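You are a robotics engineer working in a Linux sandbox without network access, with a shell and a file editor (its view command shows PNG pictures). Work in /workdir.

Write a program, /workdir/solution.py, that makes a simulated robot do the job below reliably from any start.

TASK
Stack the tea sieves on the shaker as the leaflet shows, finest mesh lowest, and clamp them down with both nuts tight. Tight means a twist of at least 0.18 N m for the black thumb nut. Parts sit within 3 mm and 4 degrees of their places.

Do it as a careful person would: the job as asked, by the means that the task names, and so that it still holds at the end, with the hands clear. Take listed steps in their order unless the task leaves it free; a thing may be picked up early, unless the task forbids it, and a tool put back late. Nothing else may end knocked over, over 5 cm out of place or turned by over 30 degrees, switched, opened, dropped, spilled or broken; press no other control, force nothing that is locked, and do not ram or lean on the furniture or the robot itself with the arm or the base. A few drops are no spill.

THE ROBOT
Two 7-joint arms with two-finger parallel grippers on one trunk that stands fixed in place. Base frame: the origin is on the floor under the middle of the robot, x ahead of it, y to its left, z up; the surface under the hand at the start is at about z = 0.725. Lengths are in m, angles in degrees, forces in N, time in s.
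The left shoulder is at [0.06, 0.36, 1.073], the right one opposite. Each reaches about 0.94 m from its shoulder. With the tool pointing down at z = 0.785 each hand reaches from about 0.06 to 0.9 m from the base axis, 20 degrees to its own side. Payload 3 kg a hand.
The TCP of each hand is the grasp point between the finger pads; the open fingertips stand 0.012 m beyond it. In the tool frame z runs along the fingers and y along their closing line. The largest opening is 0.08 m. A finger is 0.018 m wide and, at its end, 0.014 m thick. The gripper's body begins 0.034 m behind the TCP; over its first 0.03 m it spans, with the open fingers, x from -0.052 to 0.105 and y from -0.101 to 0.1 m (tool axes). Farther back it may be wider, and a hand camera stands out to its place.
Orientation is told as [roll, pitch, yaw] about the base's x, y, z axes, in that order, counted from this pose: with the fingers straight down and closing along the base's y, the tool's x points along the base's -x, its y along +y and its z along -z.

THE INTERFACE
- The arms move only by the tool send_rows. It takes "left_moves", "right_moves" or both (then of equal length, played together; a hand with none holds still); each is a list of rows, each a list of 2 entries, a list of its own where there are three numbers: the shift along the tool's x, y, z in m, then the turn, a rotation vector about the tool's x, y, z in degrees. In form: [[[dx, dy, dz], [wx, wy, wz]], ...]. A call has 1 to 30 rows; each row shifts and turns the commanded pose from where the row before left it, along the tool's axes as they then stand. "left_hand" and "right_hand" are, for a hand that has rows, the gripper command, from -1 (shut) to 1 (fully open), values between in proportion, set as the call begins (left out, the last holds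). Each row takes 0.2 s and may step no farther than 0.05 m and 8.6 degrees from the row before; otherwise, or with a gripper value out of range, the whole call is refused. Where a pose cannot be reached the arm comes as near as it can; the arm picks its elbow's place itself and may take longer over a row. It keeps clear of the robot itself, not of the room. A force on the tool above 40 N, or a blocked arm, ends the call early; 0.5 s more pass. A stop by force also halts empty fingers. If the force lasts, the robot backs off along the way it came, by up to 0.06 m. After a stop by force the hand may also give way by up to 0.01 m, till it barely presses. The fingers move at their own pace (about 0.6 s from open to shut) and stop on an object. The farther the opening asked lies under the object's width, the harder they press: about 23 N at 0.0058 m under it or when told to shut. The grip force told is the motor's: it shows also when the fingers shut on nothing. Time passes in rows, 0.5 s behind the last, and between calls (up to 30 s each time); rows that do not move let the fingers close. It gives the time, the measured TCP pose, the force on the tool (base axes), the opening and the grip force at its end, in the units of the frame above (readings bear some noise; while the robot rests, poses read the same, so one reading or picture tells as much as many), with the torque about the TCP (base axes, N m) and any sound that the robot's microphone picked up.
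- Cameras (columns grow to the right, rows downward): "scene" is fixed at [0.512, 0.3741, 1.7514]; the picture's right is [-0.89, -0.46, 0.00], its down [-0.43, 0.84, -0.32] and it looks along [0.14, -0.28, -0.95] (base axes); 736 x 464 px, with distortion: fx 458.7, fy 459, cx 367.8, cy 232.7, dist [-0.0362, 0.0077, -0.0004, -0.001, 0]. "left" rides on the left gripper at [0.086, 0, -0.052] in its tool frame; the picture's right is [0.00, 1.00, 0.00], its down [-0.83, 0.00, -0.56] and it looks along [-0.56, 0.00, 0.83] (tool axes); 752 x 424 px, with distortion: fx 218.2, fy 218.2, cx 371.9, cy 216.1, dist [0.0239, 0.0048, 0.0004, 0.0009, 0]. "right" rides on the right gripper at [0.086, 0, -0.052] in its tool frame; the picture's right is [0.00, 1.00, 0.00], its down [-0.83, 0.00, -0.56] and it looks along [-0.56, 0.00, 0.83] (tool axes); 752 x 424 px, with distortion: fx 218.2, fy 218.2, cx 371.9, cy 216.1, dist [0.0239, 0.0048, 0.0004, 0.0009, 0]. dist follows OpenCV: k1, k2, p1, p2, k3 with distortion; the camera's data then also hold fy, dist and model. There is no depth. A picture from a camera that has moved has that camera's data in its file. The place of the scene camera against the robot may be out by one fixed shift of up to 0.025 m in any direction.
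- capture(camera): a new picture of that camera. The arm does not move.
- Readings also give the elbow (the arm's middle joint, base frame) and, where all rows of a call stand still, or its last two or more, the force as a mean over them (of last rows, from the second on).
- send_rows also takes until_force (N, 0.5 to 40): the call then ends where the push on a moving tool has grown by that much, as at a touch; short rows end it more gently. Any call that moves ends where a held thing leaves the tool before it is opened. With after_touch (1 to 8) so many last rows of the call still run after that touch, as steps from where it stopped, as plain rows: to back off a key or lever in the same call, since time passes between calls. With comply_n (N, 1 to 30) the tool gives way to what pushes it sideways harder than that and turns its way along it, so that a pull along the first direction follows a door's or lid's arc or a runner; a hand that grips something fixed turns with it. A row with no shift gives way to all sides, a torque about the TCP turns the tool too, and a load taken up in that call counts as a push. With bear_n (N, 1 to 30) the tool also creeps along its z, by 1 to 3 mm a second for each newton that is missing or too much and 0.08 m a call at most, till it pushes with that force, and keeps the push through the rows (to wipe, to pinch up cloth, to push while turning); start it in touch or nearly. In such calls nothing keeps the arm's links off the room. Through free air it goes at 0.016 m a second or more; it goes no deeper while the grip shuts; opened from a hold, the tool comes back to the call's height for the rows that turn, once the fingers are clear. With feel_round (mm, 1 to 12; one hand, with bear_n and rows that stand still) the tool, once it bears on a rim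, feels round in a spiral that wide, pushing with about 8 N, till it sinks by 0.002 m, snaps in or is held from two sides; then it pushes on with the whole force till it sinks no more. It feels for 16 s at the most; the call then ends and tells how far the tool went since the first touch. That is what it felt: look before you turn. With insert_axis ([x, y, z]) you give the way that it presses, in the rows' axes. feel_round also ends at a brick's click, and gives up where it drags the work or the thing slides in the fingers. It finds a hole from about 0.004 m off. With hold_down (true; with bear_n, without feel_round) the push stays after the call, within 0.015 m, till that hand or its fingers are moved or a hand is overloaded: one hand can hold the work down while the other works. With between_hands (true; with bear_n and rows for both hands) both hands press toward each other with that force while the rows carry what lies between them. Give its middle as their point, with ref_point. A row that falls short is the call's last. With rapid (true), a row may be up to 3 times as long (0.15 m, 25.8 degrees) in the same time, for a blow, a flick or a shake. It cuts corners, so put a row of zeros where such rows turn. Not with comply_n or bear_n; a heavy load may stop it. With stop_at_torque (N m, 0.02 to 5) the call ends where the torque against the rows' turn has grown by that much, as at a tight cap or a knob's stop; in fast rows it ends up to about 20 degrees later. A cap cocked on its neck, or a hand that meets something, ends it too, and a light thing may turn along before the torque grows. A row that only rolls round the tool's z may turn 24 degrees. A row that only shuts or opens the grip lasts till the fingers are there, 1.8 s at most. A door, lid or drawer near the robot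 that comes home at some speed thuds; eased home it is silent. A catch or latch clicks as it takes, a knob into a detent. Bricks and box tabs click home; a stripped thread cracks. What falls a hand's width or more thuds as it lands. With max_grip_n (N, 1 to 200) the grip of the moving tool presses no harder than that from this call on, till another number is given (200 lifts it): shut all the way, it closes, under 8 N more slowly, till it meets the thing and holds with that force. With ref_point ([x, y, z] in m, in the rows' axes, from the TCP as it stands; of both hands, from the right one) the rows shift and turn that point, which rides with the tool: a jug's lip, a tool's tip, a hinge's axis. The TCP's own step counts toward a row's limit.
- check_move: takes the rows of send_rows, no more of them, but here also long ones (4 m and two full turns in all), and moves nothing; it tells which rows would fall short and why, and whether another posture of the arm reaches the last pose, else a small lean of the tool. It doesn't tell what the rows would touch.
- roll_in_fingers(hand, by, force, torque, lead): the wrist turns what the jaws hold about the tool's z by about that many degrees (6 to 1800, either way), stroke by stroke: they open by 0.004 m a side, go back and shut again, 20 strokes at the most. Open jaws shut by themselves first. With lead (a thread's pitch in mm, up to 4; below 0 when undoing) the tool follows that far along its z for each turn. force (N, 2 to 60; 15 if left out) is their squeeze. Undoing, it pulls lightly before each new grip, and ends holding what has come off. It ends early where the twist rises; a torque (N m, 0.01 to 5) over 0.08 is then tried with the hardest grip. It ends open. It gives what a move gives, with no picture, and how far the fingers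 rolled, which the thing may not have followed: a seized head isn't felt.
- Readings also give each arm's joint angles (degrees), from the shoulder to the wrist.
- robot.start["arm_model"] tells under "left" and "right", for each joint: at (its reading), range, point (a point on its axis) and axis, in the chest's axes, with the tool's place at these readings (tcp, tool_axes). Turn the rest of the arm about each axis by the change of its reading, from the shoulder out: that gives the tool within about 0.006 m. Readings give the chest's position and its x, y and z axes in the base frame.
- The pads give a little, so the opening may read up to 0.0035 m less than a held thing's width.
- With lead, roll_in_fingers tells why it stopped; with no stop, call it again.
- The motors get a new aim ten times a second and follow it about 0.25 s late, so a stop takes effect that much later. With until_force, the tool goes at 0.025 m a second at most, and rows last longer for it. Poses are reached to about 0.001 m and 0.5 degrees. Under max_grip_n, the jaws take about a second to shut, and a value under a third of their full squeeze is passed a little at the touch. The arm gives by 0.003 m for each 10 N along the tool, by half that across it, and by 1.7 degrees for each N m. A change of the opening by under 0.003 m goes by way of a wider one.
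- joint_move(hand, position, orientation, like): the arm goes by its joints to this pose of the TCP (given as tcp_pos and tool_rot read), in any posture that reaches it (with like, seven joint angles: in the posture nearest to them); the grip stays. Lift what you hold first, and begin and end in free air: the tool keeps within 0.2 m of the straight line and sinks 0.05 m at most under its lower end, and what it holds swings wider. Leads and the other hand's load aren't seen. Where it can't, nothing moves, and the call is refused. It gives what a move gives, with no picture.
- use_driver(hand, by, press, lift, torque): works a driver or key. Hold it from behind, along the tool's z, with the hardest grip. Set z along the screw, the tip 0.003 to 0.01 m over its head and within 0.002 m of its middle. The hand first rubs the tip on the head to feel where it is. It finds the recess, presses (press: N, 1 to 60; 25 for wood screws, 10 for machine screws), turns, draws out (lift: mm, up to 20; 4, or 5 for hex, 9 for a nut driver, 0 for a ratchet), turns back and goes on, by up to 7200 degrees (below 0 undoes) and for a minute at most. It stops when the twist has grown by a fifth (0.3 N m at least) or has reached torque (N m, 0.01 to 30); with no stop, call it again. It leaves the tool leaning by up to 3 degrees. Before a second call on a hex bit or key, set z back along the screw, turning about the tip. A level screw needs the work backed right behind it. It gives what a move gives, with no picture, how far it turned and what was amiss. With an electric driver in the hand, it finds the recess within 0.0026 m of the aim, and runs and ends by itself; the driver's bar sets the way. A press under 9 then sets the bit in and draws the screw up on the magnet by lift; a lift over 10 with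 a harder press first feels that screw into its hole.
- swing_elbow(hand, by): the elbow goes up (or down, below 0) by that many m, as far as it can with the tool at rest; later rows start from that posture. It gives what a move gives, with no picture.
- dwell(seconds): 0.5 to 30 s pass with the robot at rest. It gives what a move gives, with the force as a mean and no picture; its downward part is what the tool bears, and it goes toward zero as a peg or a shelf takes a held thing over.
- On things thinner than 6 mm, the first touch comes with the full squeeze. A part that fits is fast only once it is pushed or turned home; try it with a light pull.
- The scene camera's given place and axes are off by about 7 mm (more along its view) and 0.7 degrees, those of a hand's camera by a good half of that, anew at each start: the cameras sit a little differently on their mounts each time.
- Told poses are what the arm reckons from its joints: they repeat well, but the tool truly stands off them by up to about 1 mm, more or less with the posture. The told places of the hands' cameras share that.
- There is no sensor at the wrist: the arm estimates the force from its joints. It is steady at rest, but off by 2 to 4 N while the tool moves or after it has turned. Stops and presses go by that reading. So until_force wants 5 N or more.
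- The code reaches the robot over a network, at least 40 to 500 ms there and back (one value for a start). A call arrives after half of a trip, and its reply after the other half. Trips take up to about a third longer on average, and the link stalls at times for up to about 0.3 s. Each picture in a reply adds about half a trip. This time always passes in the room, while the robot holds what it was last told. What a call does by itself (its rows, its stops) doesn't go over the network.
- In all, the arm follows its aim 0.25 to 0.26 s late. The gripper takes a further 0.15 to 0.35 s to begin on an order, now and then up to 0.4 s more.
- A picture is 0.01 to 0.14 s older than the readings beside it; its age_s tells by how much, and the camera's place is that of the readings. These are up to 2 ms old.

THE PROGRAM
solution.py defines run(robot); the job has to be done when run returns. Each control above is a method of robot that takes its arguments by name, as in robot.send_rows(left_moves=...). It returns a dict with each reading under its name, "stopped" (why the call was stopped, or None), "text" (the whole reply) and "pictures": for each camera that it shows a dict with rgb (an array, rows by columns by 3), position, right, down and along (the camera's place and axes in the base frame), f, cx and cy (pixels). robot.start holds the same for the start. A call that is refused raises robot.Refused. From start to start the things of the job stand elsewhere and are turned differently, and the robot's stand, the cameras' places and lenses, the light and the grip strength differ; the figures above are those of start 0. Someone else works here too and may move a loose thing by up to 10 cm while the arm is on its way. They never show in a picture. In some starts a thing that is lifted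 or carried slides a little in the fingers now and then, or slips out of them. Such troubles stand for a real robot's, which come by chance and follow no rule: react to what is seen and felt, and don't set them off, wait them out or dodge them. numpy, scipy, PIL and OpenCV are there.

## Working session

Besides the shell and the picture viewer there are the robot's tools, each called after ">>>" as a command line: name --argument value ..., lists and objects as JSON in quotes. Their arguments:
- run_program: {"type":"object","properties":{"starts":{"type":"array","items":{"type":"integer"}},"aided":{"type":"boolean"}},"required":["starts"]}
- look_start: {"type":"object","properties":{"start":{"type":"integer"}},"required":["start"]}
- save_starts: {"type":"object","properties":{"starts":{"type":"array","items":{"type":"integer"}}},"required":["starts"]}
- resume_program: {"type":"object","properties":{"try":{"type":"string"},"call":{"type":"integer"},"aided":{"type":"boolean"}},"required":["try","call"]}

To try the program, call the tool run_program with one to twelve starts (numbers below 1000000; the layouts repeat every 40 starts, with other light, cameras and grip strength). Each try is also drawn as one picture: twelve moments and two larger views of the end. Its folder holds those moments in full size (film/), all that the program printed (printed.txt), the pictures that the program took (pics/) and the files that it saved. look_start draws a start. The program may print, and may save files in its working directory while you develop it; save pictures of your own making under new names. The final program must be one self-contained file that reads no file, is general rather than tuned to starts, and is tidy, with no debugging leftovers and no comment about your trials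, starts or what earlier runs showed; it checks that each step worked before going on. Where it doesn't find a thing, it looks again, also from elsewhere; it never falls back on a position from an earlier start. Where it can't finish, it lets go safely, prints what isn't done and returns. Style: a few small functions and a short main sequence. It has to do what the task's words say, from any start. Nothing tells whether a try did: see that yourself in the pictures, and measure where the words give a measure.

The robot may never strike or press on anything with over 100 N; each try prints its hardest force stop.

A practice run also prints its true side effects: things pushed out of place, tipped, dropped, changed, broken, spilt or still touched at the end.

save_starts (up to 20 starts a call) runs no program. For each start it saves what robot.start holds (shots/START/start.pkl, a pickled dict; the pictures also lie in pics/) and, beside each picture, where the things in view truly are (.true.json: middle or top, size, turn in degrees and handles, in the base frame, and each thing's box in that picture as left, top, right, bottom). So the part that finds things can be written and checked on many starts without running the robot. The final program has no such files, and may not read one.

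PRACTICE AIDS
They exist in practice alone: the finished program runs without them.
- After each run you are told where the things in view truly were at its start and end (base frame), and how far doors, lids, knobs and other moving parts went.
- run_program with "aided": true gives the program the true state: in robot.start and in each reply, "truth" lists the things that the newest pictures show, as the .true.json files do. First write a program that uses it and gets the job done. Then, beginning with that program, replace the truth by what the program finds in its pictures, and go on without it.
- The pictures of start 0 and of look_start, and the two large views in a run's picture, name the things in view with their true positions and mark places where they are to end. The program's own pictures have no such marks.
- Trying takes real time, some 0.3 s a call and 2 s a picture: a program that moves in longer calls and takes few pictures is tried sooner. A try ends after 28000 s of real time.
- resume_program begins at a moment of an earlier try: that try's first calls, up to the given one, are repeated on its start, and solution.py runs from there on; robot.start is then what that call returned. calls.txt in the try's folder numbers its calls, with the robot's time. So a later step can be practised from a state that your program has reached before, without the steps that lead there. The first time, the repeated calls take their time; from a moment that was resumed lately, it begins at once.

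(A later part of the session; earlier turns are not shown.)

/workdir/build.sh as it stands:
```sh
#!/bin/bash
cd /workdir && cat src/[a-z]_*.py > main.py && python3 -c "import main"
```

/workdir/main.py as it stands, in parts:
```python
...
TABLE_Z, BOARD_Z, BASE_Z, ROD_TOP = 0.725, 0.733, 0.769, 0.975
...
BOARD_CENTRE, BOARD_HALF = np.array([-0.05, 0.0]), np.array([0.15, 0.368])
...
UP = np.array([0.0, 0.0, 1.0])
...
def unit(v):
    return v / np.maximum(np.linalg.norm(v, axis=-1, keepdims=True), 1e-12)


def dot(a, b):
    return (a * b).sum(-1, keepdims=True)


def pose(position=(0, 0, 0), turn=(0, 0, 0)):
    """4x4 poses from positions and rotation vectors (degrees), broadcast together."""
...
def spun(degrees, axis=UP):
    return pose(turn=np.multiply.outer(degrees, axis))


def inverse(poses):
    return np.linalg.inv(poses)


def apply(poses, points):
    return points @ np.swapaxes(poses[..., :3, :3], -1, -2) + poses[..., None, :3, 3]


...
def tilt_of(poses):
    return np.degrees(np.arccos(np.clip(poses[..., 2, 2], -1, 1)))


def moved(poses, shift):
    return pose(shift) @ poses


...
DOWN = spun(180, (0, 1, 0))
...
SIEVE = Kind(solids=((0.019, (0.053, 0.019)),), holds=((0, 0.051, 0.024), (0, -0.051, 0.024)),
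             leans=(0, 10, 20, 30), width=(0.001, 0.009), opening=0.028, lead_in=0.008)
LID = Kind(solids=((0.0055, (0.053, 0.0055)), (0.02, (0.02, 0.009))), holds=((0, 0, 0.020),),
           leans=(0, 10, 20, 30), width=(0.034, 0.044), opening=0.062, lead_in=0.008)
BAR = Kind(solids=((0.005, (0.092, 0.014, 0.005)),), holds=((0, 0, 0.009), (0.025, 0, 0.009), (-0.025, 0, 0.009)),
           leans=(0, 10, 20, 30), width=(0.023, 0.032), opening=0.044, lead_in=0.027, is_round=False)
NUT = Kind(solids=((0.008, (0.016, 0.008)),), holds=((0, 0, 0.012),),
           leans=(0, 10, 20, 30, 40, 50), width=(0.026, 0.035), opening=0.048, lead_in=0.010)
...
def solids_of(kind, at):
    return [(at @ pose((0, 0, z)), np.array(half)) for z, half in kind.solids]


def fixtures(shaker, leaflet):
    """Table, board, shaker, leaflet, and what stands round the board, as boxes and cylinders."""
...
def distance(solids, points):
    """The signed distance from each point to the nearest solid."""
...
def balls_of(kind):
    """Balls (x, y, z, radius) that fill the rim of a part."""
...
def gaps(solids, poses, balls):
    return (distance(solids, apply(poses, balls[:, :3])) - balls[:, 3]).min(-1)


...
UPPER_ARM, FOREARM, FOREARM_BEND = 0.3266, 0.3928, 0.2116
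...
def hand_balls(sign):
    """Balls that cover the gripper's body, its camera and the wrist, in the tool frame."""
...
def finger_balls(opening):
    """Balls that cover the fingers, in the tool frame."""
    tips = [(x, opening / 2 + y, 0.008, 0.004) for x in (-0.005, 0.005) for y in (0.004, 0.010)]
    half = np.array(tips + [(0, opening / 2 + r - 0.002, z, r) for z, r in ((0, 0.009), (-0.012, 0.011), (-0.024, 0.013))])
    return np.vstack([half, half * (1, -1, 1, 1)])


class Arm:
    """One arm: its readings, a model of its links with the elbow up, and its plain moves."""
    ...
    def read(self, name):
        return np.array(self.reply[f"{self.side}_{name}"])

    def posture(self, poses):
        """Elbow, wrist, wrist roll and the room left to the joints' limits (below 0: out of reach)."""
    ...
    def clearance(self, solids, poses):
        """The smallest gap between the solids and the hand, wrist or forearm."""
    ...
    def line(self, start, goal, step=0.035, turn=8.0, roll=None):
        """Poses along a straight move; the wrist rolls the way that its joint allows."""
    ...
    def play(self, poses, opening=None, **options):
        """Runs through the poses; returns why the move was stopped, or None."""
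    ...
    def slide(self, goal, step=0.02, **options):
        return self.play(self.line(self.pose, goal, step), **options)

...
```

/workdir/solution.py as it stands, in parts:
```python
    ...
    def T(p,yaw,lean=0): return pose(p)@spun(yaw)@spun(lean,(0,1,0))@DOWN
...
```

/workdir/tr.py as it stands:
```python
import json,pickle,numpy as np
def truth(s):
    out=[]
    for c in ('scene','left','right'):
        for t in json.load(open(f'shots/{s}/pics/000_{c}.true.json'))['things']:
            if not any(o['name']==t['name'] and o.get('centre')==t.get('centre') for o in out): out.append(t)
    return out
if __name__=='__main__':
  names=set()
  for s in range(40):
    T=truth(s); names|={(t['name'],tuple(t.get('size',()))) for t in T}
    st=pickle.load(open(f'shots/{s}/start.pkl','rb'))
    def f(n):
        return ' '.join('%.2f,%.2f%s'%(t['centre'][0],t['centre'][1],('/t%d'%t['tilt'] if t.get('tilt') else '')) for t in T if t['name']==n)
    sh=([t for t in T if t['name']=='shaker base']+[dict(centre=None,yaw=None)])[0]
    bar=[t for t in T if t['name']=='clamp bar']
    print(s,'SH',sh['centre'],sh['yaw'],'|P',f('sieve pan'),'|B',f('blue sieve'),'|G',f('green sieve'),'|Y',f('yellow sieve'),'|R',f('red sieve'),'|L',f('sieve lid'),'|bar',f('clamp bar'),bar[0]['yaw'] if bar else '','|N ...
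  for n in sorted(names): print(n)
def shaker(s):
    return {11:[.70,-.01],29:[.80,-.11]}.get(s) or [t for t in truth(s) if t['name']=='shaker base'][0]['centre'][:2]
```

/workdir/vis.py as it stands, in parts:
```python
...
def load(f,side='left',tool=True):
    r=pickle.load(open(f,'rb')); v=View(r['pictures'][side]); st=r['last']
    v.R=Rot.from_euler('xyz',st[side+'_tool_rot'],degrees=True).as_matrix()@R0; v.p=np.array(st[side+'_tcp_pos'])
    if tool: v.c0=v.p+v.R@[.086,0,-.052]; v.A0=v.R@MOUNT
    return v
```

```bash
cd /workdir && cat > src/d_plan.py <<'E'


# ---------------------------------------------------------------- planning

APPROACH = 0.035
SHALLOW = 0.0065


@dataclass
class Plan:
    """One carry: the arm, the tool's pose at the part, and the part's and the tool's pose at the goal."""
    cost: float
    arm: Arm
    pick: np.ndarray
    goal: np.ndarray
    place: np.ndarray


@dataclass
class Cell:
    """What is known of the workplace."""
    robot: object
    arms: list
    parts: list = field(default_factory=kit)
    shaker: np.ndarray = None
    leaflet: np.ndarray = None

    def solids(self, without=None, stacked=False):
        """Everything to keep clear of; with stacked, as it will be once the sieves and the lid are on."""
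        solids = fixtures(self.shaker, self.leaflet)
        for part in self.parts:
            at = self.shaker @ part.seat if stacked and part.kind in (SIEVE, LID) else part.pose
            if part is not without and at is not None:
                solids += solids_of(part.kind, at)
        return solids


def holds_of(kind, rise=0.0):
    """Tool poses in the part's frame: one row for each hold and lean, one column for each turn of the part."""
    holds = []
    for point in kind.holds:
        for lean in sorted({*kind.leans, *(-a for a in kind.leans)}):
            point_up = np.add(point, UP * (rise + 0.003 * abs(np.sin(np.radians(lean)))))
            holds.append(pose(point_up, (0, lean, 0)) @ DOWN @ pose((0, 0, -0.005)))
    return spun(np.arange(0, 360, 10 if kind.is_round else 180)) @ np.array(holds)[:, None]


def pose_costs(arm, solids, tools, opening, heights):
    """How awkward each tool pose is, with the way down to it; infinite where it is out of reach or touches something."""
    way = moved(tools[..., None, :, :], np.outer(heights, UP))
    room = arm.posture(way)[3].min(-1)
    costs = np.full(room.shape, np.inf)
    way, spare = way[room > 0], room[room > 0]
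    gap = arm.clearance(solids, way).min(-1)
    tips = gaps(solids, way, np.vstack([finger_balls(opening + 0.004), finger_balls(opening - 0.012)])).min(-1)
    cost = (60 * np.maximum(0.025 - gap, 0) + 25 * np.maximum(0.035 - spare, 0) + 100 * np.maximum(0.005 - tips, 0)
            + (180 - tilt_of(way[:, 0])) / 40)
    costs[room > 0] = np.where((gap > 0) & (tips > -0.0005), cost, np.inf)
    return costs


def best_plan(arms, solids, kind, start, goal, rise=0.0):
    """The least awkward way to carry a part from start to goal in one hand, or None."""
    holds, plans = holds_of(kind, rise), []
    for arm in arms:
        picks = pose_costs(arm, solids, start @ holds, kind.opening, (0, APPROACH))
        places = np.full(picks.shape, np.inf)
        usable = np.isfinite(picks).any(1)
        places[usable] = pose_costs(arm, solids, goal @ holds[usable], kind.opening, (0, kind.lead_in + 0.025))
        rolls = arm.posture(start @ holds)[2], arm.posture(goal @ holds)[2]
        total = picks[:, :, None] + places[:, None] + np.abs(rolls[0][:, :, None] - rolls[1][:, None]) / 1500
        total += (np.abs(rolls[0] + 45)[:, :, None] + np.abs(rolls[1] + 45)[:, None]) / 2000
        total += np.abs(holds[:, :1, :1, 3]) * 8 - 0.2 * arm.sign * (start[1, 3] + goal[1, 3])
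        row, i, j = np.unravel_index(total.argmin(), total.shape)
        if np.isfinite(total[row, i, j]):
            plans.append(Plan(total[row, i, j], arm, start @ holds[row, i], goal, goal @ holds[row, j]))
    return min(plans, key=lambda plan: plan.cost, default=None)


def direct_plan(cell, part, start):
    solids = cell.solids(part, stacked=part.kind in (BAR, NUT))
    return best_plan(cell.arms, solids, part.kind, start, cell.shaker @ part.seat)


def free_spots(cell, part):
    """Flat places on the board with room round them, the handiest first."""
    across, along = np.meshgrid(np.arange(-0.172, 0.08, 0.02), np.arange(-0.32, 0.33, 0.04))
    offsets = np.c_[across.ravel(), along.ravel(), np.full(across.size, BOARD_Z - BASE_Z)]
    spots = (pose(cell.shaker[:3, 3] + offsets)[:, None] @ spun([90] if part.kind.is_round else [90, 45, 0, 135])).reshape(-1, 4, 4)
    balls = balls_of(part.kind)
    outline = np.abs(apply(spots, balls[:, :3])[..., :2] - cell.shaker[:2, 3] - BOARD_CENTRE) + balls[:, 3:]
    free = (outline < BOARD_HALF - 0.008).all((1, 2)) & (gaps(cell.solids(part)[2:], spots, balls) > 0.02)
    handy = cell.shaker[:2, 3] + (-0.17, 0)
    far = np.linalg.norm(spots[:, :2, 3] - handy, axis=1) + 0.5 * np.linalg.norm(spots[:, :2, 3] - part.pose[:2, 3], axis=1)
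    return spots[free][np.argsort(far[free])]


def relay_plan(cell, part):
    """A way to lay the part on a free spot from which it can go to its seat, or None."""
    for rise in (0.0, SHALLOW / 2, SHALLOW):
        if best_plan(cell.arms, cell.solids(part), part.kind, part.pose, part.pose, rise) is None:
            continue
        options = []
        for spot in free_spots(cell, part)[:60]:
            onward = direct_plan(cell, part, spot)
            plan = onward and best_plan(cell.arms, cell.solids(part), part.kind, part.pose, spot, rise)
            if plan:
                options.append((plan.cost + 2 * onward.cost + 0.03 * len(options), len(options), plan))
            if len(options) == 8:
                break
        if options:
            return min(options)[2]
    return None


def route(cell, arm, goal, load=None):
    """Legs of poses that take the tool to the goal clear of everything, as low as may be; load is a held part."""
    solids, start = cell.solids(load), arm.pose
    balls = finger_balls(arm.opening)
    if load is not None:
        rim = balls_of(load.kind)
        balls = np.vstack([balls, np.c_[apply(inverse(start) @ load.pose, rim[:, :3]), rim[:, 3]]])

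    def gap(poses):
        return np.minimum(arm.clearance(solids, poses), gaps(solids, poses, balls))

    ends = np.array([start, goal])
    end_gaps, least_room = np.minimum(gap(ends), 0.012) - 0.004, min(arm.posture(ends)[3].min(), 0) - 0.003
    vias = [None] + [cell.shaker[:2, 3] + (-0.17, y) for y in (0, 0.15 * arm.sign)] + [arm.shoulder[:2] + (0.42, 0)]
    rises = [(a + b + 0.1 * (i > 0), a, b, i) for a in np.arange(0, 1.16 - start[2, 3], 0.04).tolist() or [0]
             for b in np.arange(0, 1.16 - goal[2, 3], 0.04).tolist() or [0] for i in range(len(vias))]
    for _, up, down, i in sorted(rises):
        first, last = moved(start, UP * up), moved(goal, UP * down)
        stops = [(first, end_gaps[0])] * (up > 0)
        if vias[i] is not None:
            stops.append((moved(last, np.r_[vias[i] - last[:2, 3], 0]), 0.012))
        stops += [(last, 0.012)] + [(goal, end_gaps[1])] * (down > 0)
        legs, here, roll = [], start, arm.read("joint angles")[6]
        for stop, margin in stops:
            dense = arm.line(here, stop, 0.012, 4, roll)
            if arm.posture(dense)[3].min() < least_room or gap(dense).min() < margin:
                break
            legs.append(stop)
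            here, roll = stop, None
        else:
            return legs
    return None
E
./build.sh; cat > sim.py <<'E'
from main import *
from tr import truth,shaker
import pickle,time,sys
class Fake:
    def __init__(s,st): s.start=st
def underside(kind):
    a=np.arange(0,2*np.pi,.1); c=np.c_[np.cos(a),np.sin(a)]
    if kind is BAR: return np.array([(x,y,0) for x in np.linspace(-.092,.092,93) for y in np.linspace(-.014,.014,15)])
    rings={id(SIEVE):[(.048,0),(.053,.008)],id(LID):[(.048,0),(.053,.008)],id(NUT):[(.008,0),(.004,0),(.0155,.004),(.012,.004)]}[id(kind)]
    return np.vstack([np.c_[c*r,0*a+z] for r,z in rings])
def true_pose(kind,t,sh):
    h=t['size'][2]; tilt=t['tilt'] if t['tilt']<90 else 180-t['tilt']
    P=pose(t['centre'])
    if tilt>=1:
        q=np.array(t['centre'][:2])-sh-BOARD_CENTRE; o=np.abs(q)-BOARD_HALF; d=np.zeros(3)
        if kind is BAR: d[0]=np.sign(q[0])
        else: k=np.argmax(o); d[k]=np.sign(q[k])
        P=P@pose(turn=np.cross(UP,d)*tilt)
    return P@spun(t['yaw'])@pose((0,0,-h/2))
NAMES={'pan':'sieve pan','lid':'sieve lid','left nut':'black thumb nut','right nut':'black thumb nut'}
def make(s):
    st=pickle.load(open(f'shots/{s}/start.pkl','rb')); r=Fake(st); c=Cell(r,[Arm(r,'left'),Arm(r,'right')])
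    sh=np.array(shaker(s)); c.shaker=pose((*sh,BASE_Z)); T=truth(s)
    L=[t for t in T if t['name']=='sieve leaflet']
    c.leaflet=pose(L[0]['centre'],(0,0,L[0]['yaw']+90))@spun(35,(0,1,0)) if L else pose((sh[0]+.25,sh[1]+(0 if s!=24 else .01),.858))@spun(35,(0,1,0))
    for p in c.parts:
        t=[t for t in T if t['name']==NAMES.get(p.name,p.name)][0]; T.remove(t); p.pose=true_pose(p.kind,t,sh)
    return c
def desc(pl): return '%s c%.1f t%.0f/%.0f'%(pl.arm.side[0],pl.cost,180-tilt_of(pl.pick),180-tilt_of(pl.place))
def setpose(a,P): a.pose=P; a.reply=dict(a.reply); a.reply[a.side+'_joint angles']=[0]*6+[float(a.posture(P)[2])]
def check(c,p,pl):
    a=pl.arm; setpose(a,pose((.4,.4*a.sign,1.1))@DOWN); a.opening=p.kind.opening
    r1=route(c,a,moved(pl.pick,UP*APPROACH)); setpose(a,moved(pl.pick,UP*APPROACH)); p.pose=moved(p.pose,UP*APPROACH); a.opening=p.kind.width[1]-.004
    r2=route(c,a,moved(pl.place,UP*(p.kind.lead_in+.025)),p)
    return ('' if r1 else ' NOROUTE1')+(' z%.2f'%max(l[2,3] for l in r2) if r2 else ' NOROUTE2')
if __name__=='__main__':
  for s in [int(a) for a in sys.argv[1:]] or range(40):
    c=make(s); t0=time.time(); out=[]
    for p in c.parts[6:]:
        if tilt_of(p.pose)>4 or not direct_plan(c,p,p.pose):
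            pl=relay_plan(c,p); out.append('%s RELAY '%p.name+(desc(pl)+check(c,p,pl) if pl else 'FAIL'))
            if pl: p.pose=pl.goal
    for p in c.parts:
        pl=direct_plan(c,p,p.pose)
        if not pl:
            pl=relay_plan(c,p); out.append('%s RELAY '%p.name+(desc(pl)+check(c,p,pl) if pl else 'FAIL'))
            if pl: p.pose=pl.goal; pl=direct_plan(c,p,p.pose)
        out.append(p.name[:3]+' '+(desc(pl)+check(c,p,pl) if pl else 'FAIL')); p.pose=c.shaker@p.seat
    print(s,shaker(s),'%.0fs'%(time.time()-t0),' | '.join(out),flush=True)
E
python3 sim.py
```

```text
0 [0.8, 0.04] 6s right nut RELAY l c0.7 t2/10 z0.83 | pan r c1.6 t0/0 NOROUTE2 | blu r c1.6 t0/0 NOROUTE2 | gre l c0.1 t0/0 z1.05 | yel l c0.1 t0/0 z0.92 | red r c1.1 t10/10 z1.03 | lid l c1.1 t10/10 z0.98 | cla l c3.3 t20/20 z1.01 | lef l c0.4 t10/10 z1.02 | rig r c1.1 t20/20 z1.02
1 [0.6, -0.06] 2s clamp bar RELAY l c2.0 t14/0 z0.80 | left nut RELAY l c1.9 t9/0 z0.83 | pan r c-0.0 t0/0 z0.83 | blu r c-0.1 t0/0 z0.86 | gre l c0.2 t7/0 z1.05 | yel r c0.3 t8/0 z0.92 | red r c-0.0 t0/0 z1.03 | lid r c-0.0 t0/0 z0.98 | cla r c1.3 t0/0 z1.01 | lef l c0.0 t0/0 z1.02 | rig l c-0.0 t0/0 z1.02
2 [0.75, 0.04] 2s pan r c0.0 t0/0 z0.83 | blu r c-0.0 t0/0 z0.86 | gre l c0.2 t9/0 z0.89 | yel l c-0.1 t0/0 z0.92 | red r c0.1 t0/0 z1.03 | lid l c0.3 t0/0 z0.98 | cla l c0.7 t0/0 z1.01 | lef l c1.5 t10/10 NOROUTE1 z1.02 | rig l c0.8 t10/10 z1.02
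3 [0.65, 0.09] 2s clamp bar RELAY l c2.1 t0/0 z0.80 | left nut RELAY l c0.8 t31/0 z0.79 | pan r c0.0 t0/0 z0.83 | blu r c0.0 t0/0 z0.86 | gre l c0.1 t8/0 z0.89 | yel l c-0.1 t0/0 z0.92 | red r c0.0 t0/0 z1.03 | lid l c0.0 t0/0 z0.98 | cla l c0.5 t0/0 z1.01 | lef l c-0.0 t0/0 z1.06 | rig l c0.0 t0/0 z1.02
4 [0.75, -0.06] 1s clamp bar RELAY r c1.6 t0/0 z0.81 | pan r c-0.1 t0/0 z0.83 | blu r c-0.1 t0/0 z0.86 | gre l c1.9 t9/10 z1.05 | yel l c0.5 t8/0 z0.92 | red r c-0.0 t0/0 z1.03 | lid r c-0.0 t0/0 z0.98 | cla r c1.3 t0/0 z1.01 | lef l c1.3 t20/20 z1.02 | rig r c1.7 t10/10 z1.02
5 [0.6, 0.24] 3s right nut RELAY l c3.3 t19/20 z1.03 | pan l c0.0 t0/0 z0.83 | blu l c0.0 t0/0 z0.86 | gre l c0.0 t7/0 z0.89 | yel l c-0.1 t0/0 z0.92 | red l c-0.0 t0/0 z1.07 | lid l c-0.1 t0/0 z0.98 | cla l c1.3 t0/0 z1.01 | lef l c1.5 t30/30 z1.10 | rig l c-0.0 t0/0 z1.02
6 [0.6, 0.04] 2s clamp bar RELAY l c1.2 t0/0 z0.81 | pan r c0.0 t0/0 z0.83 | blu r c-0.0 t0/0 z0.86 | gre l c-0.1 t0/0 z0.89 | yel l c-0.0 t0/0 z0.96 | red r c-0.0 t0/0 z1.03 | lid r c0.0 t0/0 z0.98 | cla l c0.5 t0/0 z1.01 | lef l c-0.1 t0/0 z1.06 | rig l c1.9 t20/20 NOROUTE1 z1.02
7 [0.7, -0.06] 2s pan r c-0.1 t0/0 z0.83 | blu r c-0.1 t0/0 z1.02 | gre l c0.0 t0/0 z1.05 | yel l c0.1 t6/0 z0.92 | red r c-0.0 t0/0 z1.03 | lid r c-0.0 t0/0 z0.98 | cla r c0.9 t0/0 z1.01 | lef r c0.0 t0/0 z1.02 | rig r c0.4 t0/0 z1.02
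8 [0.75, -0.06] 2s left nut RELAY r c0.6 t0/10 z0.79 | pan r c-0.1 t0/0 z0.83 | blu r c-0.1 t0/0 z0.86 | gre l c1.1 t7/0 z1.05 | yel l c0.3 t0/0 z0.92 | red r c-0.0 t0/0 z1.03 | lid r c-0.0 t0/0 z0.98 | cla r c0.5 t0/0 z1.01 | lef l c0.6 t10/10 z1.02 | rig l c2.1 t20/20 z1.02
9 [0.75, 0.09] 1s pan l c0.2 t0/0 z0.83 | blu r c0.7 t0/0 z0.86 | gre l c0.1 t8/0 z0.89 | yel l c-0.0 t0/0 z0.92 | red r c0.6 t10/10 z1.03 | lid l c0.0 t0/0 z0.98 | cla l c0.5 t0/0 z1.01 | lef l c0.6 t10/10 z1.02 | rig l c1.1 t10/10 z1.02
10 [0.7, -0.06] 2s left nut RELAY r c0.5 t1/10 z0.79 | pan r c-0.1 t0/0 z0.83 | blu r c-0.1 t0/0 z0.86 | gre l c0.1 t6/0 z0.89 | yel l c-0.0 t0/0 z0.92 | red r c-0.0 t0/0 z1.03 | lid r c-0.0 t0/0 z0.98 | cla r c0.5 t0/0 z1.01 | lef r c0.0 t0/0 z1.02 | rig l c1.2 t20/20 z1.02
11 [0.7, -0.01] 2s left nut RELAY r c0.8 t10/0 z0.79 | pan r c-0.0 t0/0 z0.83 | blu r c-0.0 t0/0 z0.86 | gre l c0.1 t7/0 z1.13 | yel l c-0.0 t0/0 z0.92 | red r c-0.0 t0/0 z1.03 | lid r c-0.0 t0/0 z0.98 | cla r c0.9 t0/0 z1.01 | lef l c-0.0 t0/0 z1.06 | rig r c0.1 t0/0 z1.02
12 [0.5, -0.06] 2s left nut RELAY l c0.6 t9/0 z0.79 | pan l c0.1 t0/0 z0.83 | blu r c-0.1 t0/0 z0.86 | gre l c0.0 t0/0 z0.89 | yel r c0.1 t0/0 z0.92 | red r c-0.0 t0/0 z1.03 | lid l c0.1 t0/0 z0.98 | cla r c1.4 t0/0 z1.01 | lef l c-0.0 t0/0 z1.02 | rig l c0.0 t0/0 z1.02
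13 [0.7, -0.01] 1s pan r c-0.0 t0/0 z0.83 | blu r c-0.0 t0/0 z0.86 | gre l c-0.0 t0/0 z1.05 | yel l c-0.0 t0/0 z0.92 | red r c-0.0 t0/0 z1.03 | lid r c-0.0 t0/0 z0.98 | cla r c3.9 t20/20 z1.05 | lef l c0.5 t10/10 z1.02 | rig r c0.0 t0/0 z1.02
14 [0.8, -0.06] 2s clamp bar RELAY l c0.6 t0/0 z0.81 | right nut RELAY r c0.8 t9/0 z0.79 | pan r c-0.1 t0/0 z0.83 | blu r c-0.1 t0/0 z0.86 | gre l c2.0 t8/10 z0.89 | yel l c1.4 t10/10 z0.92 | red r c-0.0 t0/0 z1.03 | lid r c0.9 t10/10 z0.98 | cla r c3.3 t10/10 z1.01 | lef l c1.1 t20/20 z1.02 | rig r c0.6 t10/10 z1.02
15 [0.75, -0.11] 2s pan r c-0.1 t0/0 z0.83 | blu r c-0.1 t0/0 z0.86 | gre l c2.3 t10/10 z1.05 | yel l c1.0 t10/10 z0.92 | red r c-0.1 t0/0 z1.03 | lid r c-0.1 t0/0 z0.98 | cla r c0.5 t0/0 z1.01 | lef r c0.6 t10/10 z1.02 | rig r c2.6 t20/20 NOROUTE1 NOROUTE2
16 [0.7, 0.04] 2s clamp bar RELAY l c0.9 t0/0 z0.81 | pan r c-0.0 t0/0 z0.83 | blu r c-0.0 t0/0 z0.86 | gre l c0.2 t9/0 z1.13 | yel l c0.1 t7/0 z0.92 | red r c-0.0 t0/0 z1.03 | lid l c0.0 t0/0 z0.98 | cla l c1.4 t0/0 z1.01 | lef l c-0.1 t0/0 z1.06 | rig r c0.0 t0/0 z1.02
17 [0.5, -0.06] 3s clamp bar RELAY l c2.9 t0/0 z0.80 | right nut RELAY r c2.2 t11/10 z0.95 | pan l c0.1 t0/0 z0.83 | blu r c-0.1 t0/0 z0.86 | gre l c-0.0 t0/0 z0.89 | yel r c0.4 t0/0 z0.92 | red r c-0.0 t0/0 z1.03 | lid l c0.1 t0/0 z0.98 | cla r c1.4 t0/0 z1.01 | lef l c-0.0 t0/0 z1.06 | rig r c-0.0 t0/0 z1.02
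18 [0.7, 0.04] 1s pan r c-0.0 t0/0 z0.83 | blu r c-0.0 t0/0 z0.86 | gre l c0.1 t8/0 z1.13 | yel l c-0.1 t0/0 z0.92 | red r c-0.0 t0/0 z1.03 | lid l c0.0 t0/0 z0.98 | cla l c1.6 t0/0 z1.01 | lef l c0.2 t0/0 z1.06 | rig r c0.1 t0/0 z1.02
19 [0.65, -0.01] 1s clamp bar RELAY l c2.5 t0/0 z0.84 | pan r c-0.0 t0/0 z0.83 | blu r c-0.0 t0/0 z0.86 | gre l c0.1 t6/0 z0.89 | yel l c-0.0 t0/0 z0.92 | red r c-0.0 t0/0 z1.03 | lid r c-0.0 t0/0 z0.98 | cla l c0.5 t0/0 z1.01 | lef l c0.0 t0/0 z1.02 | rig l c-0.0 t0/0 z1.02
20 [0.8, -0.06] 1s pan r c-0.1 t0/0 z0.83 | blu r c-0.1 t0/0 z0.86 | gre l c2.0 t3/10 z0.89 | yel r c0.3 t10/0 z0.92 | red r c-0.0 t0/0 z1.03 | lid r c0.9 t10/10 z0.98 | cla r c2.9 t10/10 z1.01 | lef l c1.2 t20/20 z1.06 | rig r c0.5 t10/10 z1.06
21 [0.65, -0.01] 1s clamp bar RELAY l c1.2 t18/0 z0.80 | pan r c-0.0 t0/0 z0.83 | blu r c-0.0 t0/0 z0.90 | gre l c-0.0 t0/0 z0.89 | yel l c0.1 t8/0 z0.92 | red r c-0.0 t0/0 z1.03 | lid r c-0.0 t0/0 z0.98 | cla l c0.6 t0/0 z1.01 | lef l c-0.1 t0/0 z1.06 | rig l c0.5 t10/10 z1.02
22 [0.65, -0.01] 2s clamp bar RELAY FAIL | left nut RELAY l c0.4 t8/0 z0.79 | pan r c-0.0 t0/0 z0.83 | blu r c-0.0 t0/0 z0.86 | gre l c0.1 t5/0 z0.89 | yel l c0.1 t7/0 z0.92 | red r c-0.0 t0/0 z1.03 | lid r c-0.0 t0/0 z0.98 | clamp bar RELAY FAIL | cla FAIL | lef l c-0.0 t0/0 z1.02 | rig l c-0.0 t0/0 z1.02
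23 [0.75, -0.11] 1s clamp bar RELAY r c2.2 t0/0 z0.80 | pan r c-0.1 t0/0 z0.83 | blu r c-0.1 t0/0 z0.86 | gre l c1.0 t0/0 z0.89 | yel l c1.0 t4/10 z0.92 | red r c-0.1 t0/0 z1.03 | lid r c-0.1 t0/0 z0.98 | cla r c0.5 t0/0 z1.01 | lef r c0.8 t10/10 z1.10 | rig r c0.0 t0/0 z1.06
24 [0.75, 0.04] 1s pan r c0.0 t0/0 z0.83 | blu r c-0.0 t0/0 z0.86 | gre l c0.1 t6/0 z0.89 | yel l c0.1 t6/0 z0.92 | red r c0.1 t0/0 z1.03 | lid l c0.3 t0/0 z0.98 | cla l c0.7 t0/0 z1.01 | lef l c3.7 t40/40 z1.06 | rig r c0.5 t0/0 z1.02
25 [0.55, -0.01] 2s right nut RELAY l c3.1 t30/20 z0.83 | pan l c0.1 t0/0 z0.83 | blu r c-0.0 t0/0 z0.86 | gre l c0.2 t9/0 z1.13 | yel l c0.0 t0/0 z0.96 | red r c-0.0 t0/0 z1.03 | lid r c0.0 t0/0 z0.98 | cla r c0.5 t0/0 z1.01 | lef l c-0.1 t0/0 z1.02 | rig l c0.0 t0/0 z1.02
26 [0.65, 0.19] 2s clamp bar RELAY l c2.8 t0/0 z0.80 | right nut RELAY FAIL | pan l c0.0 t0/0 z0.83 | blu l c0.0 t0/0 z0.86 | gre l c0.1 t8/0 z1.13 | yel l c-0.1 t0/0 z0.92 | red l c-0.0 t0/0 z1.07 | lid l c-0.0 t0/0 z0.98 | cla l c1.3 t0/0 z1.01 | lef l c0.5 t10/10 z1.06 | right nut RELAY FAIL | rig FAIL
27 [0.7, -0.11] 4s clamp bar RELAY r c2.2 t0/0 z0.80 | left nut RELAY r c1.1 t28/10 z0.79 | right nut RELAY l c0.5 t9/0 z0.79 | pan r c-0.1 t0/0 z0.83 | blu r c-0.1 t0/0 z0.86 | gre l c0.0 t0/0 z1.05 | yel l c0.1 t5/0 z0.92 | red r c-0.1 t0/0 z1.03 | lid r c-0.1 t0/0 z0.98 | cla r c0.5 t0/0 z1.01 | lef r c-0.0 t0/0 z1.02 | rig r c-0.0 t0/0 z1.02
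28 [0.55, 0.19] 3s clamp bar RELAY r c2.2 t10/0 z0.80 | left nut RELAY r c0.8 t10/0 z0.79 | right nut RELAY FAIL | pan l c0.0 t0/0 z0.83 | blu l c0.0 t0/0 z0.86 | gre l c-0.1 t0/0 z1.05 | yel l c-0.1 t0/0 z0.96 | red l c-0.0 t0/0 z1.07 | lid l c-0.0 t0/0 z0.98 | cla r c1.2 t0/0 z1.01 | lef l c-0.0 t0/0 z1.02 | right nut RELAY FAIL | rig FAIL
29 [0.8, -0.11] 1s pan r c-0.1 t0/0 z0.83 | blu r c-0.1 t0/0 z0.86 | gre l c3.7 t26/30 z1.01 | yel l c3.0 t20/20 z0.96 | red r c-0.1 t0/0 z1.03 | lid r c0.5 t10/10 z0.98 | cla r c4.2 t20/20 z1.01 | lef l c3.7 t30/30 z1.02 | rig r c2.4 t10/10 z1.02
30 [0.55, 0.19] 4s clamp bar RELAY r c2.9 t0/0 z0.80 | right nut RELAY l c3.0 t29/20 z0.99 | pan l c0.0 t0/0 z0.83 | blu l c0.0 t0/0 z0.86 | gre l c-0.1 t0/0 z0.89 | yel l c0.3 t0/0 z0.96 | red l c-0.0 t0/0 z1.07 | lid l c-0.0 t0/0 z0.98 | cla r c1.4 t0/0 z1.01 | lef l c-0.1 t0/0 z1.02 | rig r c0.1 t0/0 z1.02
31 [0.75, -0.01] 2s left nut RELAY r c0.8 t10/0 z0.79 | pan r c-0.0 t0/0 z0.83 | blu r c-0.0 t0/0 z0.86 | gre l c0.1 t5/0 z0.89 | yel l c-0.0 t0/0 z0.92 | red r c-0.0 t0/0 z1.03 | lid r c0.5 t0/0 z0.98 | cla l c2.2 t0/0 z1.01 | lef l c0.1 t0/0 z1.06 | rig l c1.3 t20/20 z1.02
32 [0.55, -0.01] 2s clamp bar RELAY l c1.0 t17/0 z0.80 | right nut RELAY l c0.7 t9/0 z0.79 | pan l c0.1 t0/0 z0.83 | blu r c-0.0 t0/0 z0.86 | gre l c0.1 t6/0 z0.89 | yel l c0.2 t9/0 z0.92 | red r c-0.0 t0/0 z1.03 | lid l c0.1 t0/0 z0.98 | cla l c0.5 t0/0 z1.01 | lef l c0.1 t0/0 z1.02 | rig r c0.0 t0/0 z1.02
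33 [0.75, -0.11] 2s pan r c-0.1 t0/0 z0.83 | blu r c-0.1 t0/0 z0.86 | gre l c1.0 t0/0 z1.12 | yel l c1.0 t5/10 z0.92 | red r c-0.1 t0/0 z1.03 | lid r c-0.1 t0/0 z0.98 | cla r c1.3 t0/0 z1.05 | lef l c1.5 t20/20 z1.02 | rig r c0.0 t0/0 z1.06
34 [0.75, 0.04] 2s clamp bar RELAY l c1.5 t15/10 z0.80 | pan r c0.0 t0/0 z0.83 | blu r c-0.0 t0/0 z0.86 | gre l c-0.1 t0/0 z1.05 | yel l c0.1 t8/0 z0.92 | red r c0.1 t0/0 z1.03 | lid l c0.3 t0/0 z0.98 | cla l c0.7 t0/0 z1.01 | lef l c-0.1 t0/0 z1.10 | rig l c0.8 t10/10 z1.02
35 [0.65, -0.06] 2s clamp bar RELAY l c2.0 t0/0 z0.80 | pan r c-0.1 t0/0 z0.83 | blu r c-0.1 t0/0 z0.86 | gre l c-0.0 t0/0 z1.05 | yel l c0.2 t8/0 z0.92 | red r c-0.0 t0/0 z1.03 | lid r c-0.0 t0/0 z0.98 | cla l c0.5 t0/0 z1.01 | lef r c-0.0 t0/0 z1.02 | rig r c0.0 t0/0 z1.10
36 [0.8, 0.04] 5s clamp bar RELAY l c1.2 t0/0 z0.81 | pan r c1.6 t0/0 NOROUTE2 | blu r c1.6 t0/0 NOROUTE2 | gre l c0.0 t0/0 z0.89 | yel l c0.1 t0/0 z0.92 | red r c1.0 t10/10 z1.03 | lid l c1.3 t10/10 z0.98 | cla l c3.8 t20/20 z1.01 | lef l c0.5 t10/10 z1.06 | rig r c1.2 t20/20 z1.02
37 [0.8, -0.01] 2s pan r c0.5 t0/0 z0.83 | blu r c0.4 t0/0 z0.86 | gre l c0.6 t0/0 z1.12 | yel l c0.7 t4/10 z0.92 | red r c0.5 t10/10 z1.03 | lid r c1.4 t10/10 z0.98 | cla r c4.2 t20/20 z1.01 | lef l c0.9 t10/10 z1.06 | rig l c2.2 t30/30 z1.06
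38 [0.55, -0.01] 2s pan l c0.1 t0/0 z0.83 | blu r c-0.0 t0/0 z0.86 | gre l c0.2 t8/0 z1.05 | yel l c0.0 t0/0 z0.96 | red r c-0.0 t0/0 z1.03 | lid r c0.0 t0/0 z0.98 | cla l c1.1 t0/0 z1.01 | lef r c0.1 t0/0 z1.10 | rig l c0.3 t0/0 z1.02
39 [0.75, -0.01] 1s pan r c-0.0 t0/0 z0.83 | blu r c-0.0 t0/0 z0.86 | gre l c0.1 t6/0 z0.89 | yel l c0.2 t10/0 z0.92 | red r c-0.0 t0/0 z1.03 | lid r c0.5 t0/0 z0.98 | cla l c2.0 t0/0 z1.01 | lef l c0.1 t0/0 z1.06 | rig l c1.4 t20/20 z1.02
```

```bash
cd /workdir && cat > t1.py <<'E'
from sim import *
import main
def posture(self, poses):
        tcp, axis = poses[..., :3, 3], poses[..., :3, 2]
        fore = outward = unit((tcp - self.shoulder) * (1, 1, 0))
        for _ in range(6):
            lead = fore + 0.15 * outward
            offset = unit(lead - dot(lead, axis) * axis)
            wrist = tcp - 0.207 * axis - 0.088 * offset
            span = np.linalg.norm(wrist - self.shoulder, axis=-1, keepdims=True)
            along = (wrist - self.shoulder) / span
            above = unit(UP - dot(UP, along) * along); above=np.cos(SW)*above+np.sin(SW)*self.sign*np.cross(above,along)
            angle = np.arccos(np.clip((FOREARM ** 2 + span ** 2 - UPPER_ARM ** 2) / (2 * FOREARM * span), -1, 1))
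            fore = np.cos(angle + FOREARM_BEND) * along - np.sin(angle + FOREARM_BEND) * above
        elbow = wrist - FOREARM * (np.cos(angle) * along - np.sin(angle) * above)
        roll = self.sign * np.degrees(np.arctan2(-dot(offset, poses[..., :3, 1]), -dot(offset, poses[..., :3, 0])))[..., 0]
        roll = (roll + 225) % 360 - 225
        room = np.minimum.reduce([0.708 - span[..., 0], span[..., 0] - 0.235, (144 - np.abs(roll + 45)) / 500,(dot(fore, offset)[..., 0] + 0.02) / 4])
        self.inner=self.sign*unit(np.cross(offset,axis))*-1
        return elbow, wrist, roll, room
def parts(self,solids,poses):
        elbow, wrist, _, room = self.posture(poses)
        back = unit(elbow - wrist); inner=self.inner
        links = [(wrist + b * back + i * inner, r) for b, i, r in (
            (0, 0, 0.055), (0, 0.045, 0.052), (0, 0.085, 0.052), (0.05, 0.085, 0.05), (0.10, 0.075, 0.045),
            (0.15, 0.05, 0.05), (0.2, 0, 0.07), (0.27, 0, 0.07), (-0.045, 0, 0.052))]
        arm = distance(solids, np.stack([p for p, _ in links], -2)) - [r + 0.012 for _, r in links]
        return arm.min(-1), gaps(solids, poses, hand_balls(self.sign)) - 0.003, gaps(solids,poses,finger_balls(.048)),room
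Arm.posture=posture
import dataclasses
for s,k,lx in ((26,8,.277),(28,8,None),(30,8,None),(5,8,.27),(17,8,None),(25,8,None),(24,7,.27)):
    c=make(s); p=c.parts[k]
    if lx: c.leaflet[0,3]=c.shaker[0,3]+lx
    if s==24: c.leaflet=pose((*(c.shaker[:2,3]+(.27,.01)),.858),(0,0,-5))@spun(35,(0,1,0))
    print(s,(p.pose[:3,3]-c.shaker[:3,3]).round(3),tilt_of(p.pose))
    for a in c.arms:
      for sw in (0,30,60,-30):
        SW=np.radians(sw); H=p.pose@holds_of(dataclasses.replace(NUT,leans=tuple(range(0,61,5))),.003); ar,ha,fi,ro=parts(a,c.solids(p),H)
        if s==26 and sw==0: print(a.inner[12,0])
        m=np.minimum.reduce([ar,ha,np.where(fi>0,1,fi),np.where(ro>0,1,-1)]); i=np.unravel_index(m.argmax(),m.shape)
        print('  ',a.side,sw,'best %.3f arm %.3f hand %.3f fin %.3f room %.3f'%(m[i],ar[i],ha[i],fi[i],ro[i]),'lean',i[0]*5-60,'z',H[i][:3,2].round(2),'x',H[i][:3,0].round(2))
c=make(22); p=c.parts[6]; SW=0
print(best_plan(c.arms,c.solids(p),BAR,p.pose,p.pose), len(free_spots(c,p)))
E
python3 t1.py
```

```text
26 [ 0.111 -0.051 -0.043] 8.999999999999984
[-0.26589878 -0.96308059  0.04211423]
   left 0 best -0.004 arm -0.004 hand -0.004 fin -0.004 room 0.004 lean 40 z [ 0.07  0.61 -0.79] x [0.32 0.73 0.6 ]
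   left 30 best -0.005 arm -0.005 hand -0.004 fin -0.004 room 0.002 lean 40 z [ 0.07  0.61 -0.79] x [0.32 0.73 0.6 ]
   left 60 best -0.005 arm -0.005 hand -0.004 fin -0.004 room 0.001 lean 40 z [ 0.07  0.61 -0.79] x [0.32 0.73 0.6 ]
   left -30 best -0.004 arm 0.002 hand -0.004 fin -0.004 room 0.005 lean 40 z [ 0.07  0.61 -0.79] x [0.32 0.73 0.6 ]
[-0.53988902  0.83738156  0.08551002]
   right 0 best -0.012 arm -0.007 hand -0.012 fin -0.000 room 0.005 lean 40 z [ 0.41  0.35 -0.84] x [0.74 0.42 0.53]
   right 30 best -0.012 arm 0.014 hand -0.012 fin -0.000 room 0.002 lean 40 z [ 0.41  0.35 -0.84] x [0.74 0.42 0.53]
   right 60 best -0.018 arm 0.009 hand -0.018 fin -0.002 room 0.002 lean 45 z [ 0.48  0.39 -0.79] x [0.7  0.39 0.61]
   right -30 best -0.013 arm -0.007 hand -0.013 fin -0.009 room 0.005 lean 60 z [ 0.31  0.77 -0.56] x [0.36 0.45 0.82]
28 [ 0.103 -0.017 -0.038] 37.99999999999999
   left 0 best 0.005 arm 0.005 hand 0.006 fin 0.002 room 0.091 lean -20 z [-0.33 -0.13 -0.94] x [-0.9   0.35  0.27]
   left 30 best 0.011 arm 0.011 hand 0.011 fin 0.006 room 0.090 lean -20 z [-0.31 -0.07 -0.95] x [-0.93  0.2   0.3 ]
   left 60 best -0.002 arm -0.002 hand 0.011 fin 0.007 room 0.076 lean -20 z [-0.31  0.05 -0.95] x [-0.94 -0.13  0.3 ]
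   left -30 best 0.004 arm 0.004 hand 0.006 fin 0.002 room 0.085 lean -20 z [-0.33 -0.13 -0.94] x [-0.9   0.35  0.27]
   right 0 best -0.021 arm -0.021 hand -0.020 fin -0.007 room 0.035 lean -55 z [-0.01  0.69 -0.72] x [-0.74 -0.49 -0.46]
   right 30 best -0.005 arm 0.007 hand -0.005 fin 0.001 room 0.049 lean 60 z [ 0.29  0.41 -0.86] x [0.88 0.23 0.41]
   right 60 best -0.000 arm 0.003 hand -0.000 fin 0.001 room 0.037 lean 55 z [ 0.22  0.38 -0.9 ] x [0.9  0.27 0.33]
   right -30 best -0.024 arm -0.021 hand -0.024 fin -0.007 room 0.040 lean -60 z [ 0.05  0.73 -0.68] x [-0.74 -0.42 -0.52]
30 [ 0.109 -0.044 -0.043] 9.999999999999975
   left 0 best 0.009 arm 0.009 hand 0.014 fin 0.003 room 0.064 lean 15 z [-0.41 -0.08 -0.91] x [-0.86 -0.28  0.42]
   left 30 best 0.007 arm 0.007 hand 0.014 fin 0.003 room 0.063 lean 15 z [-0.41 -0.08 -0.91] x [-0.86 -0.28  0.42]
   left 60 best -0.002 arm -0.001 hand -0.002 fin 0.002 room 0.154 lean 25 z [ 0.24  0.12 -0.96] x [0.93 0.26 0.27]
   left -30 best 0.005 arm 0.005 hand 0.008 fin 0.003 room 0.044 lean 20 z [-0.49 -0.1  -0.87] x [-0.83 -0.27  0.49]
   right 0 best -0.010 arm -0.003 hand -0.010 fin -0.009 room 0.047 lean 55 z [ 0.22  0.75 -0.62] x [0.36 0.53 0.77]
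   right 30 best -0.002 arm 0.010 hand -0.002 fin 0.001 room 0.055 lean 30 z [ 0.24  0.3  -0.92] x [0.77 0.52 0.37]
   right 60 best 0.003 arm 0.003 hand 0.003 fin 0.000 room 0.040 lean 25 z [ 0.13  0.31 -0.94] x [0.68 0.66 0.31]
   right -30 best -0.010 arm -0.009 hand -0.010 fin -0.009 room 0.036 lean 55 z [ 0.22  0.75 -0.62] x [0.36 0.53 0.77]
5 [ 0.102  0.038 -0.038] 39.0
   left 0 best 0.021 arm 0.023 hand 0.021 fin 0.003 room 0.057 lean -20 z [-0.34 -0.11 -0.93] x [-0.91  0.29  0.3 ]
   left 30 best 0.015 arm 0.015 hand 0.020 fin 0.007 room 0.055 lean -20 z [-0.33  0.01 -0.95] x [-0.95 -0.03  0.33]
   left 60 best -0.000 arm -0.000 hand 0.020 fin 0.003 room 0.057 lean -25 z [-0.27  0.16 -0.95] x [-0.92 -0.34  0.2 ]
   left -30 best 0.011 arm 0.019 hand 0.011 fin 0.001 room 0.065 lean -25 z [-0.28 -0.2  -0.94] x [-0.89  0.43  0.18]
   right 0 best -1.000 arm -0.005 hand -0.055 fin -0.010 room -0.125 lean -60 z [-0.45  0.85 -0.28] x [-0.46 -0.49 -0.74]
   right 30 best -1.000 arm -0.006 hand -0.055 fin -0.010 room -0.124 lean -60 z [-0.45  0.85 -0.28] x [-0.46 -0.49 -0.74]
   right 60 best -1.000 arm -0.009 hand -0.055 fin -0.010 room -0.124 lean -60 z [-0.45  0.85 -0.28] x [-0.46 -0.49 -0.74]
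   right -30 best -1.000 arm -0.005 hand -0.055 fin -0.010 room -0.125 lean -60 z [-0.45  0.85 -0.28] x [-0.46 -0.49 -0.74]
17 [ 0.11   0.131 -0.043] 8.999999999999984
   left 0 best 0.028 arm 0.031 hand 0.028 fin 0.004 room 0.073 lean 20 z [-0.47 -0.09 -0.88] x [-0.84 -0.26  0.48]
   left 30 best 0.032 arm 0.032 hand 0.034 fin 0.004 room 0.087 lean 15 z [-0.4  -0.07 -0.92] x [-0.88 -0.27  0.4 ]
   left 60 best 0.034 arm 0.046 hand 0.034 fin 0.004 room 0.073 lean 15 z [-0.4  -0.07 -0.92] x [-0.88 -0.27  0.4 ]
   left -30 best 0.022 arm 0.027 hand 0.022 fin 0.004 room 0.053 lean 25 z [-0.54 -0.12 -0.83] x [-0.79 -0.25  0.55]
   right 0 best 0.019 arm 0.029 hand 0.019 fin 0.004 room 0.018 lean 40 z [ 0.16 -0.58 -0.8 ] x [ 0.43 -0.69  0.58]
   right 30 best 0.019 arm 0.019 hand 0.019 fin 0.004 room 0.021 lean 35 z [ 0.12 -0.52 -0.85] x [ 0.44 -0.74  0.51]
   right 60 best 0.010 arm 0.011 hand 0.010 fin 0.004 room 0.039 lean 35 z [ 0.2  -0.46 -0.86] x [ 0.57 -0.66  0.49]
   right -30 best 0.019 arm 0.048 hand 0.019 fin 0.004 room 0.020 lean 40 z [ 0.16 -0.58 -0.8 ] x [ 0.43 -0.69  0.58]
25 [ 0.109  0.133 -0.043] 9.999999999999975
   left 0 best 0.012 arm 0.042 hand 0.012 fin 0.004 room 0.057 lean 45 z [ 0.26 -0.59 -0.76] x [ 0.5  -0.59  0.63]
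   left 30 best 0.016 arm 0.041 hand 0.016 fin 0.004 room 0.138 lean 25 z [ 0.26  0.02 -0.97] x [0.96 0.05 0.26]
   left 60 best 0.017 arm 0.021 hand 0.017 fin 0.003 room 0.074 lean -15 z [ 0.09  0.01 -1.  ] x [-0.99 -0.05 -0.09]
   left -30 best 0.012 arm 0.032 hand 0.012 fin 0.004 room 0.053 lean 45 z [ 0.26 -0.59 -0.76] x [ 0.5  -0.59  0.63]
   right 0 best 0.003 arm 0.003 hand 0.003 fin 0.004 room 0.009 lean 45 z [ 0.43 -0.43 -0.79] x [ 0.68 -0.43  0.6 ]
   right 30 best 0.000 arm 0.010 hand 0.000 fin 0.004 room 0.007 lean 50 z [ 0.49 -0.46 -0.74] x [ 0.64 -0.39  0.67]
   right 60 best 0.000 arm 0.010 hand 0.000 fin 0.004 room 0.007 lean 50 z [ 0.49 -0.46 -0.74] x [ 0.64 -0.39  0.67]
   right -30 best 0.004 arm 0.004 hand 0.006 fin 0.004 room 0.011 lean 40 z [ 0.37 -0.39 -0.84] x [ 0.71 -0.46  0.53]
24 [ 0.179  0.277 -0.044] 0.0
   left 0 best 0.021 arm 0.036 hand 0.021 fin 0.007 room 0.000 lean 35 z [ 0.57  0.02 -0.82] x [0.82 0.03 0.57]
   left 30 best 0.003 arm 0.003 hand 0.015 fin 0.007 room 0.001 lean 40 z [ 0.64 -0.09 -0.77] x [ 0.76 -0.11  0.64]
   left 60 best -0.002 arm -0.002 hand 0.003 fin 0.008 room 0.001 lean 50 z [ 0.71  0.29 -0.64] x [0.6  0.24 0.77]
   left -30 best 0.015 arm 0.030 hand 0.015 fin 0.007 room 0.002 lean 40 z [ 0.63  0.13 -0.77] x [0.75 0.16 0.64]
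   right 0 best -1.000 arm -0.036 hand -0.053 fin 0.008 room -0.325 lean -60 z [-0.46  0.73 -0.5 ] x [ 0.26 -0.42 -0.87]
   right 30 best -1.000 arm -0.037 hand -0.053 fin 0.008 room -0.325 lean -60 z [-0.46  0.73 -0.5 ] x [ 0.26 -0.42 -0.87]
   right 60 best -1.000 arm -0.040 hand -0.053 fin 0.008 room -0.325 lean -60 z [-0.46  0.73 -0.5 ] x [ 0.26 -0.42 -0.87]
   right -30 best -1.000 arm -0.035 hand -0.053 fin 0.008 room -0.326 lean -60 z [-0.46  0.73 -0.5 ] x [ 0.26 -0.42 -0.87]
None 57
```

```bash
cd /workdir && head -16 runs/014_start6/printed.txt | cut -c1-300
```

```text
0 t 344.6 real 0 None [0.6004 0.1165 0.9744] [  0.4   0.7 139.6] 0.0471 [-1.4  0.7  0.4] [ 0.03 -0.03 -0.07] [  -7.2   15.9   32.8  115.9  -10.3   50.5 -189.3] [ 0.0166  0.038  -0.0032] -197.0
over t 349.6 real 5 None [0.6719 0.211  1.0305] [ -0.2 -19.9 -90.1] 0.0502 [-1.9  0.7 -0.8] [ 0.1  -0.22 -0.09] [ -9.   15.6  19.6 107.   17.5  56.2 -89.8] [ 0.0031  0.0222 -0.0015] -92.0
swung t 350.6 real 6 None [0.6718 0.2112 1.0306] [ -0.2 -19.9 -90.1] 0.0502 [-1.4  0.2  0.1] [ 0.14 -0.24 -0.13] [ -9.   15.6  19.6 107.   17.5  56.3 -89.8] [ 0.0032  0.0221 -0.0015] -92.0
t: 350.6
left_tcp_pos: [0.6718, 0.2112, 1.0306]
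left_tool_rot: [-0.2, -19.9, -90.1]
left_ft_force: [-1.4, 0.2, 0.1]
left_ft_torque: [0.14, -0.24, -0.13]
left_opening: 0.0502
left_gripper_force: 0.0
left_joint angles: [-9.0, 15.6, 19.6, 107.0, 17.5, 56.3, -89.8]
left_elbow: [0.2219, 0.3578, 1.3559]
l
low t 352.8 real 8 None [0.6728 0.2119 0.7792] [ -0.2 -20.  -90.1] 0.0502 [-1.7  0.9  2.4] [ 0.15 -0.14 -0.03] [ -6.9  41.3  18.5 109.4  15.9  29.5 -97. ] [ 0.0088  0.0542 -0.0053] -104.0
nut2 t 355.4 real 12 None [0.6719 0.2119 0.7482] [  0.3 -19.7 -89.8] 0.0306 [-1.5 -1.1  1.1] [ 0.38 -0.12 -0.24] [ -6.4  45.2  18.2 108.5  15.7  26.  -97.4] [ 0.008   0.0584 -0.0062] -106.0
[([0.599, 0.041, 0.953], -90.0, 0, [0.948, 0.958]), ([0.6, 0.116, 0.966], -148.0, 0, [0.958, 0.974]), ([0.672, 0.214, 1.013], -167.0, 0, [1.005, 1.021])]
```

```bash
cd /workdir && sed -n 200,216p runs/014_start6/calls.txt; cat > solution.py <<'E'
import sys; sys.path.insert(0,'/workdir')
from main import *
import time
np.set_printoptions(precision=4,suppress=True,linewidth=200)
def run(robot):
    if 'left_tcp_pos' not in robot.start: robot.start=robot.dwell(seconds=0.5)
    A=Arm(robot,'left'); t0=time.time()
    def tr(name): return [(t['centre'],t['tilt']) for t in robot.capture(camera=A.side)['truth'] if t['name'] in name and t['centre'][1]<.1]
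    N=('black thumb nut','shaker base')
    def st(s): print(s,'t %.1f real %.0f'%(A.reply['t'],time.time()-t0),A.reply['stopped'],A.pose[:3,3],A.read('tool_rot'),A.opening,A.read('ft_force'),[l for l in A.reply['text'].split('\n') if not l.startswith(('left_','right_','chest','t:','left j'))])
    def T(p,yaw,lean=0): return pose(p)@spun(yaw)@spun(lean,(0,1,0))@DOWN
    for dx,dy in ((.0013,0),(0,.002),(-.002,-.002),(.0035,0)):
        for i in range(2): A.slide(T((.6+dx,-.036+dy,.996),-135,-20),step=.01)
        st('hover %s %s'%(dx,dy)); print(tr(N))
        A.slide(T((.6+dx,-.036+dy,.975),-135,-20),step=.003,until_force=5); st('touch')
        if A.pose[2,3]>.984:
            A.play(np.array([A.pose]*3),bear_n=8,feel_round=5,insert_axis=(A.pose[:3,:3].T@-UP).tolist()); st('felt'); print(tr(N))
        A.slide(moved(A.pose,UP*(.996-A.pose[2,3])),step=.005); st('up')
E
```

```text
200 345.5 s send_rows
201 349.6 s send_rows
202 350.6 s swing_elbow
203 352.8 s send_rows
204 353.7 s send_rows
205 355.4 s send_rows
206 357.6 s send_rows
207 357.6 s capture
208 359.8 s send_rows
209 361.0 s send_rows
210 361.8 s send_rows
211 362.5 s send_rows
212 362.6 s capture
213 365.1 s send_rows
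214 365.1 s capture
215 365.9 s send_rows
216 366.7 s send_rows
```

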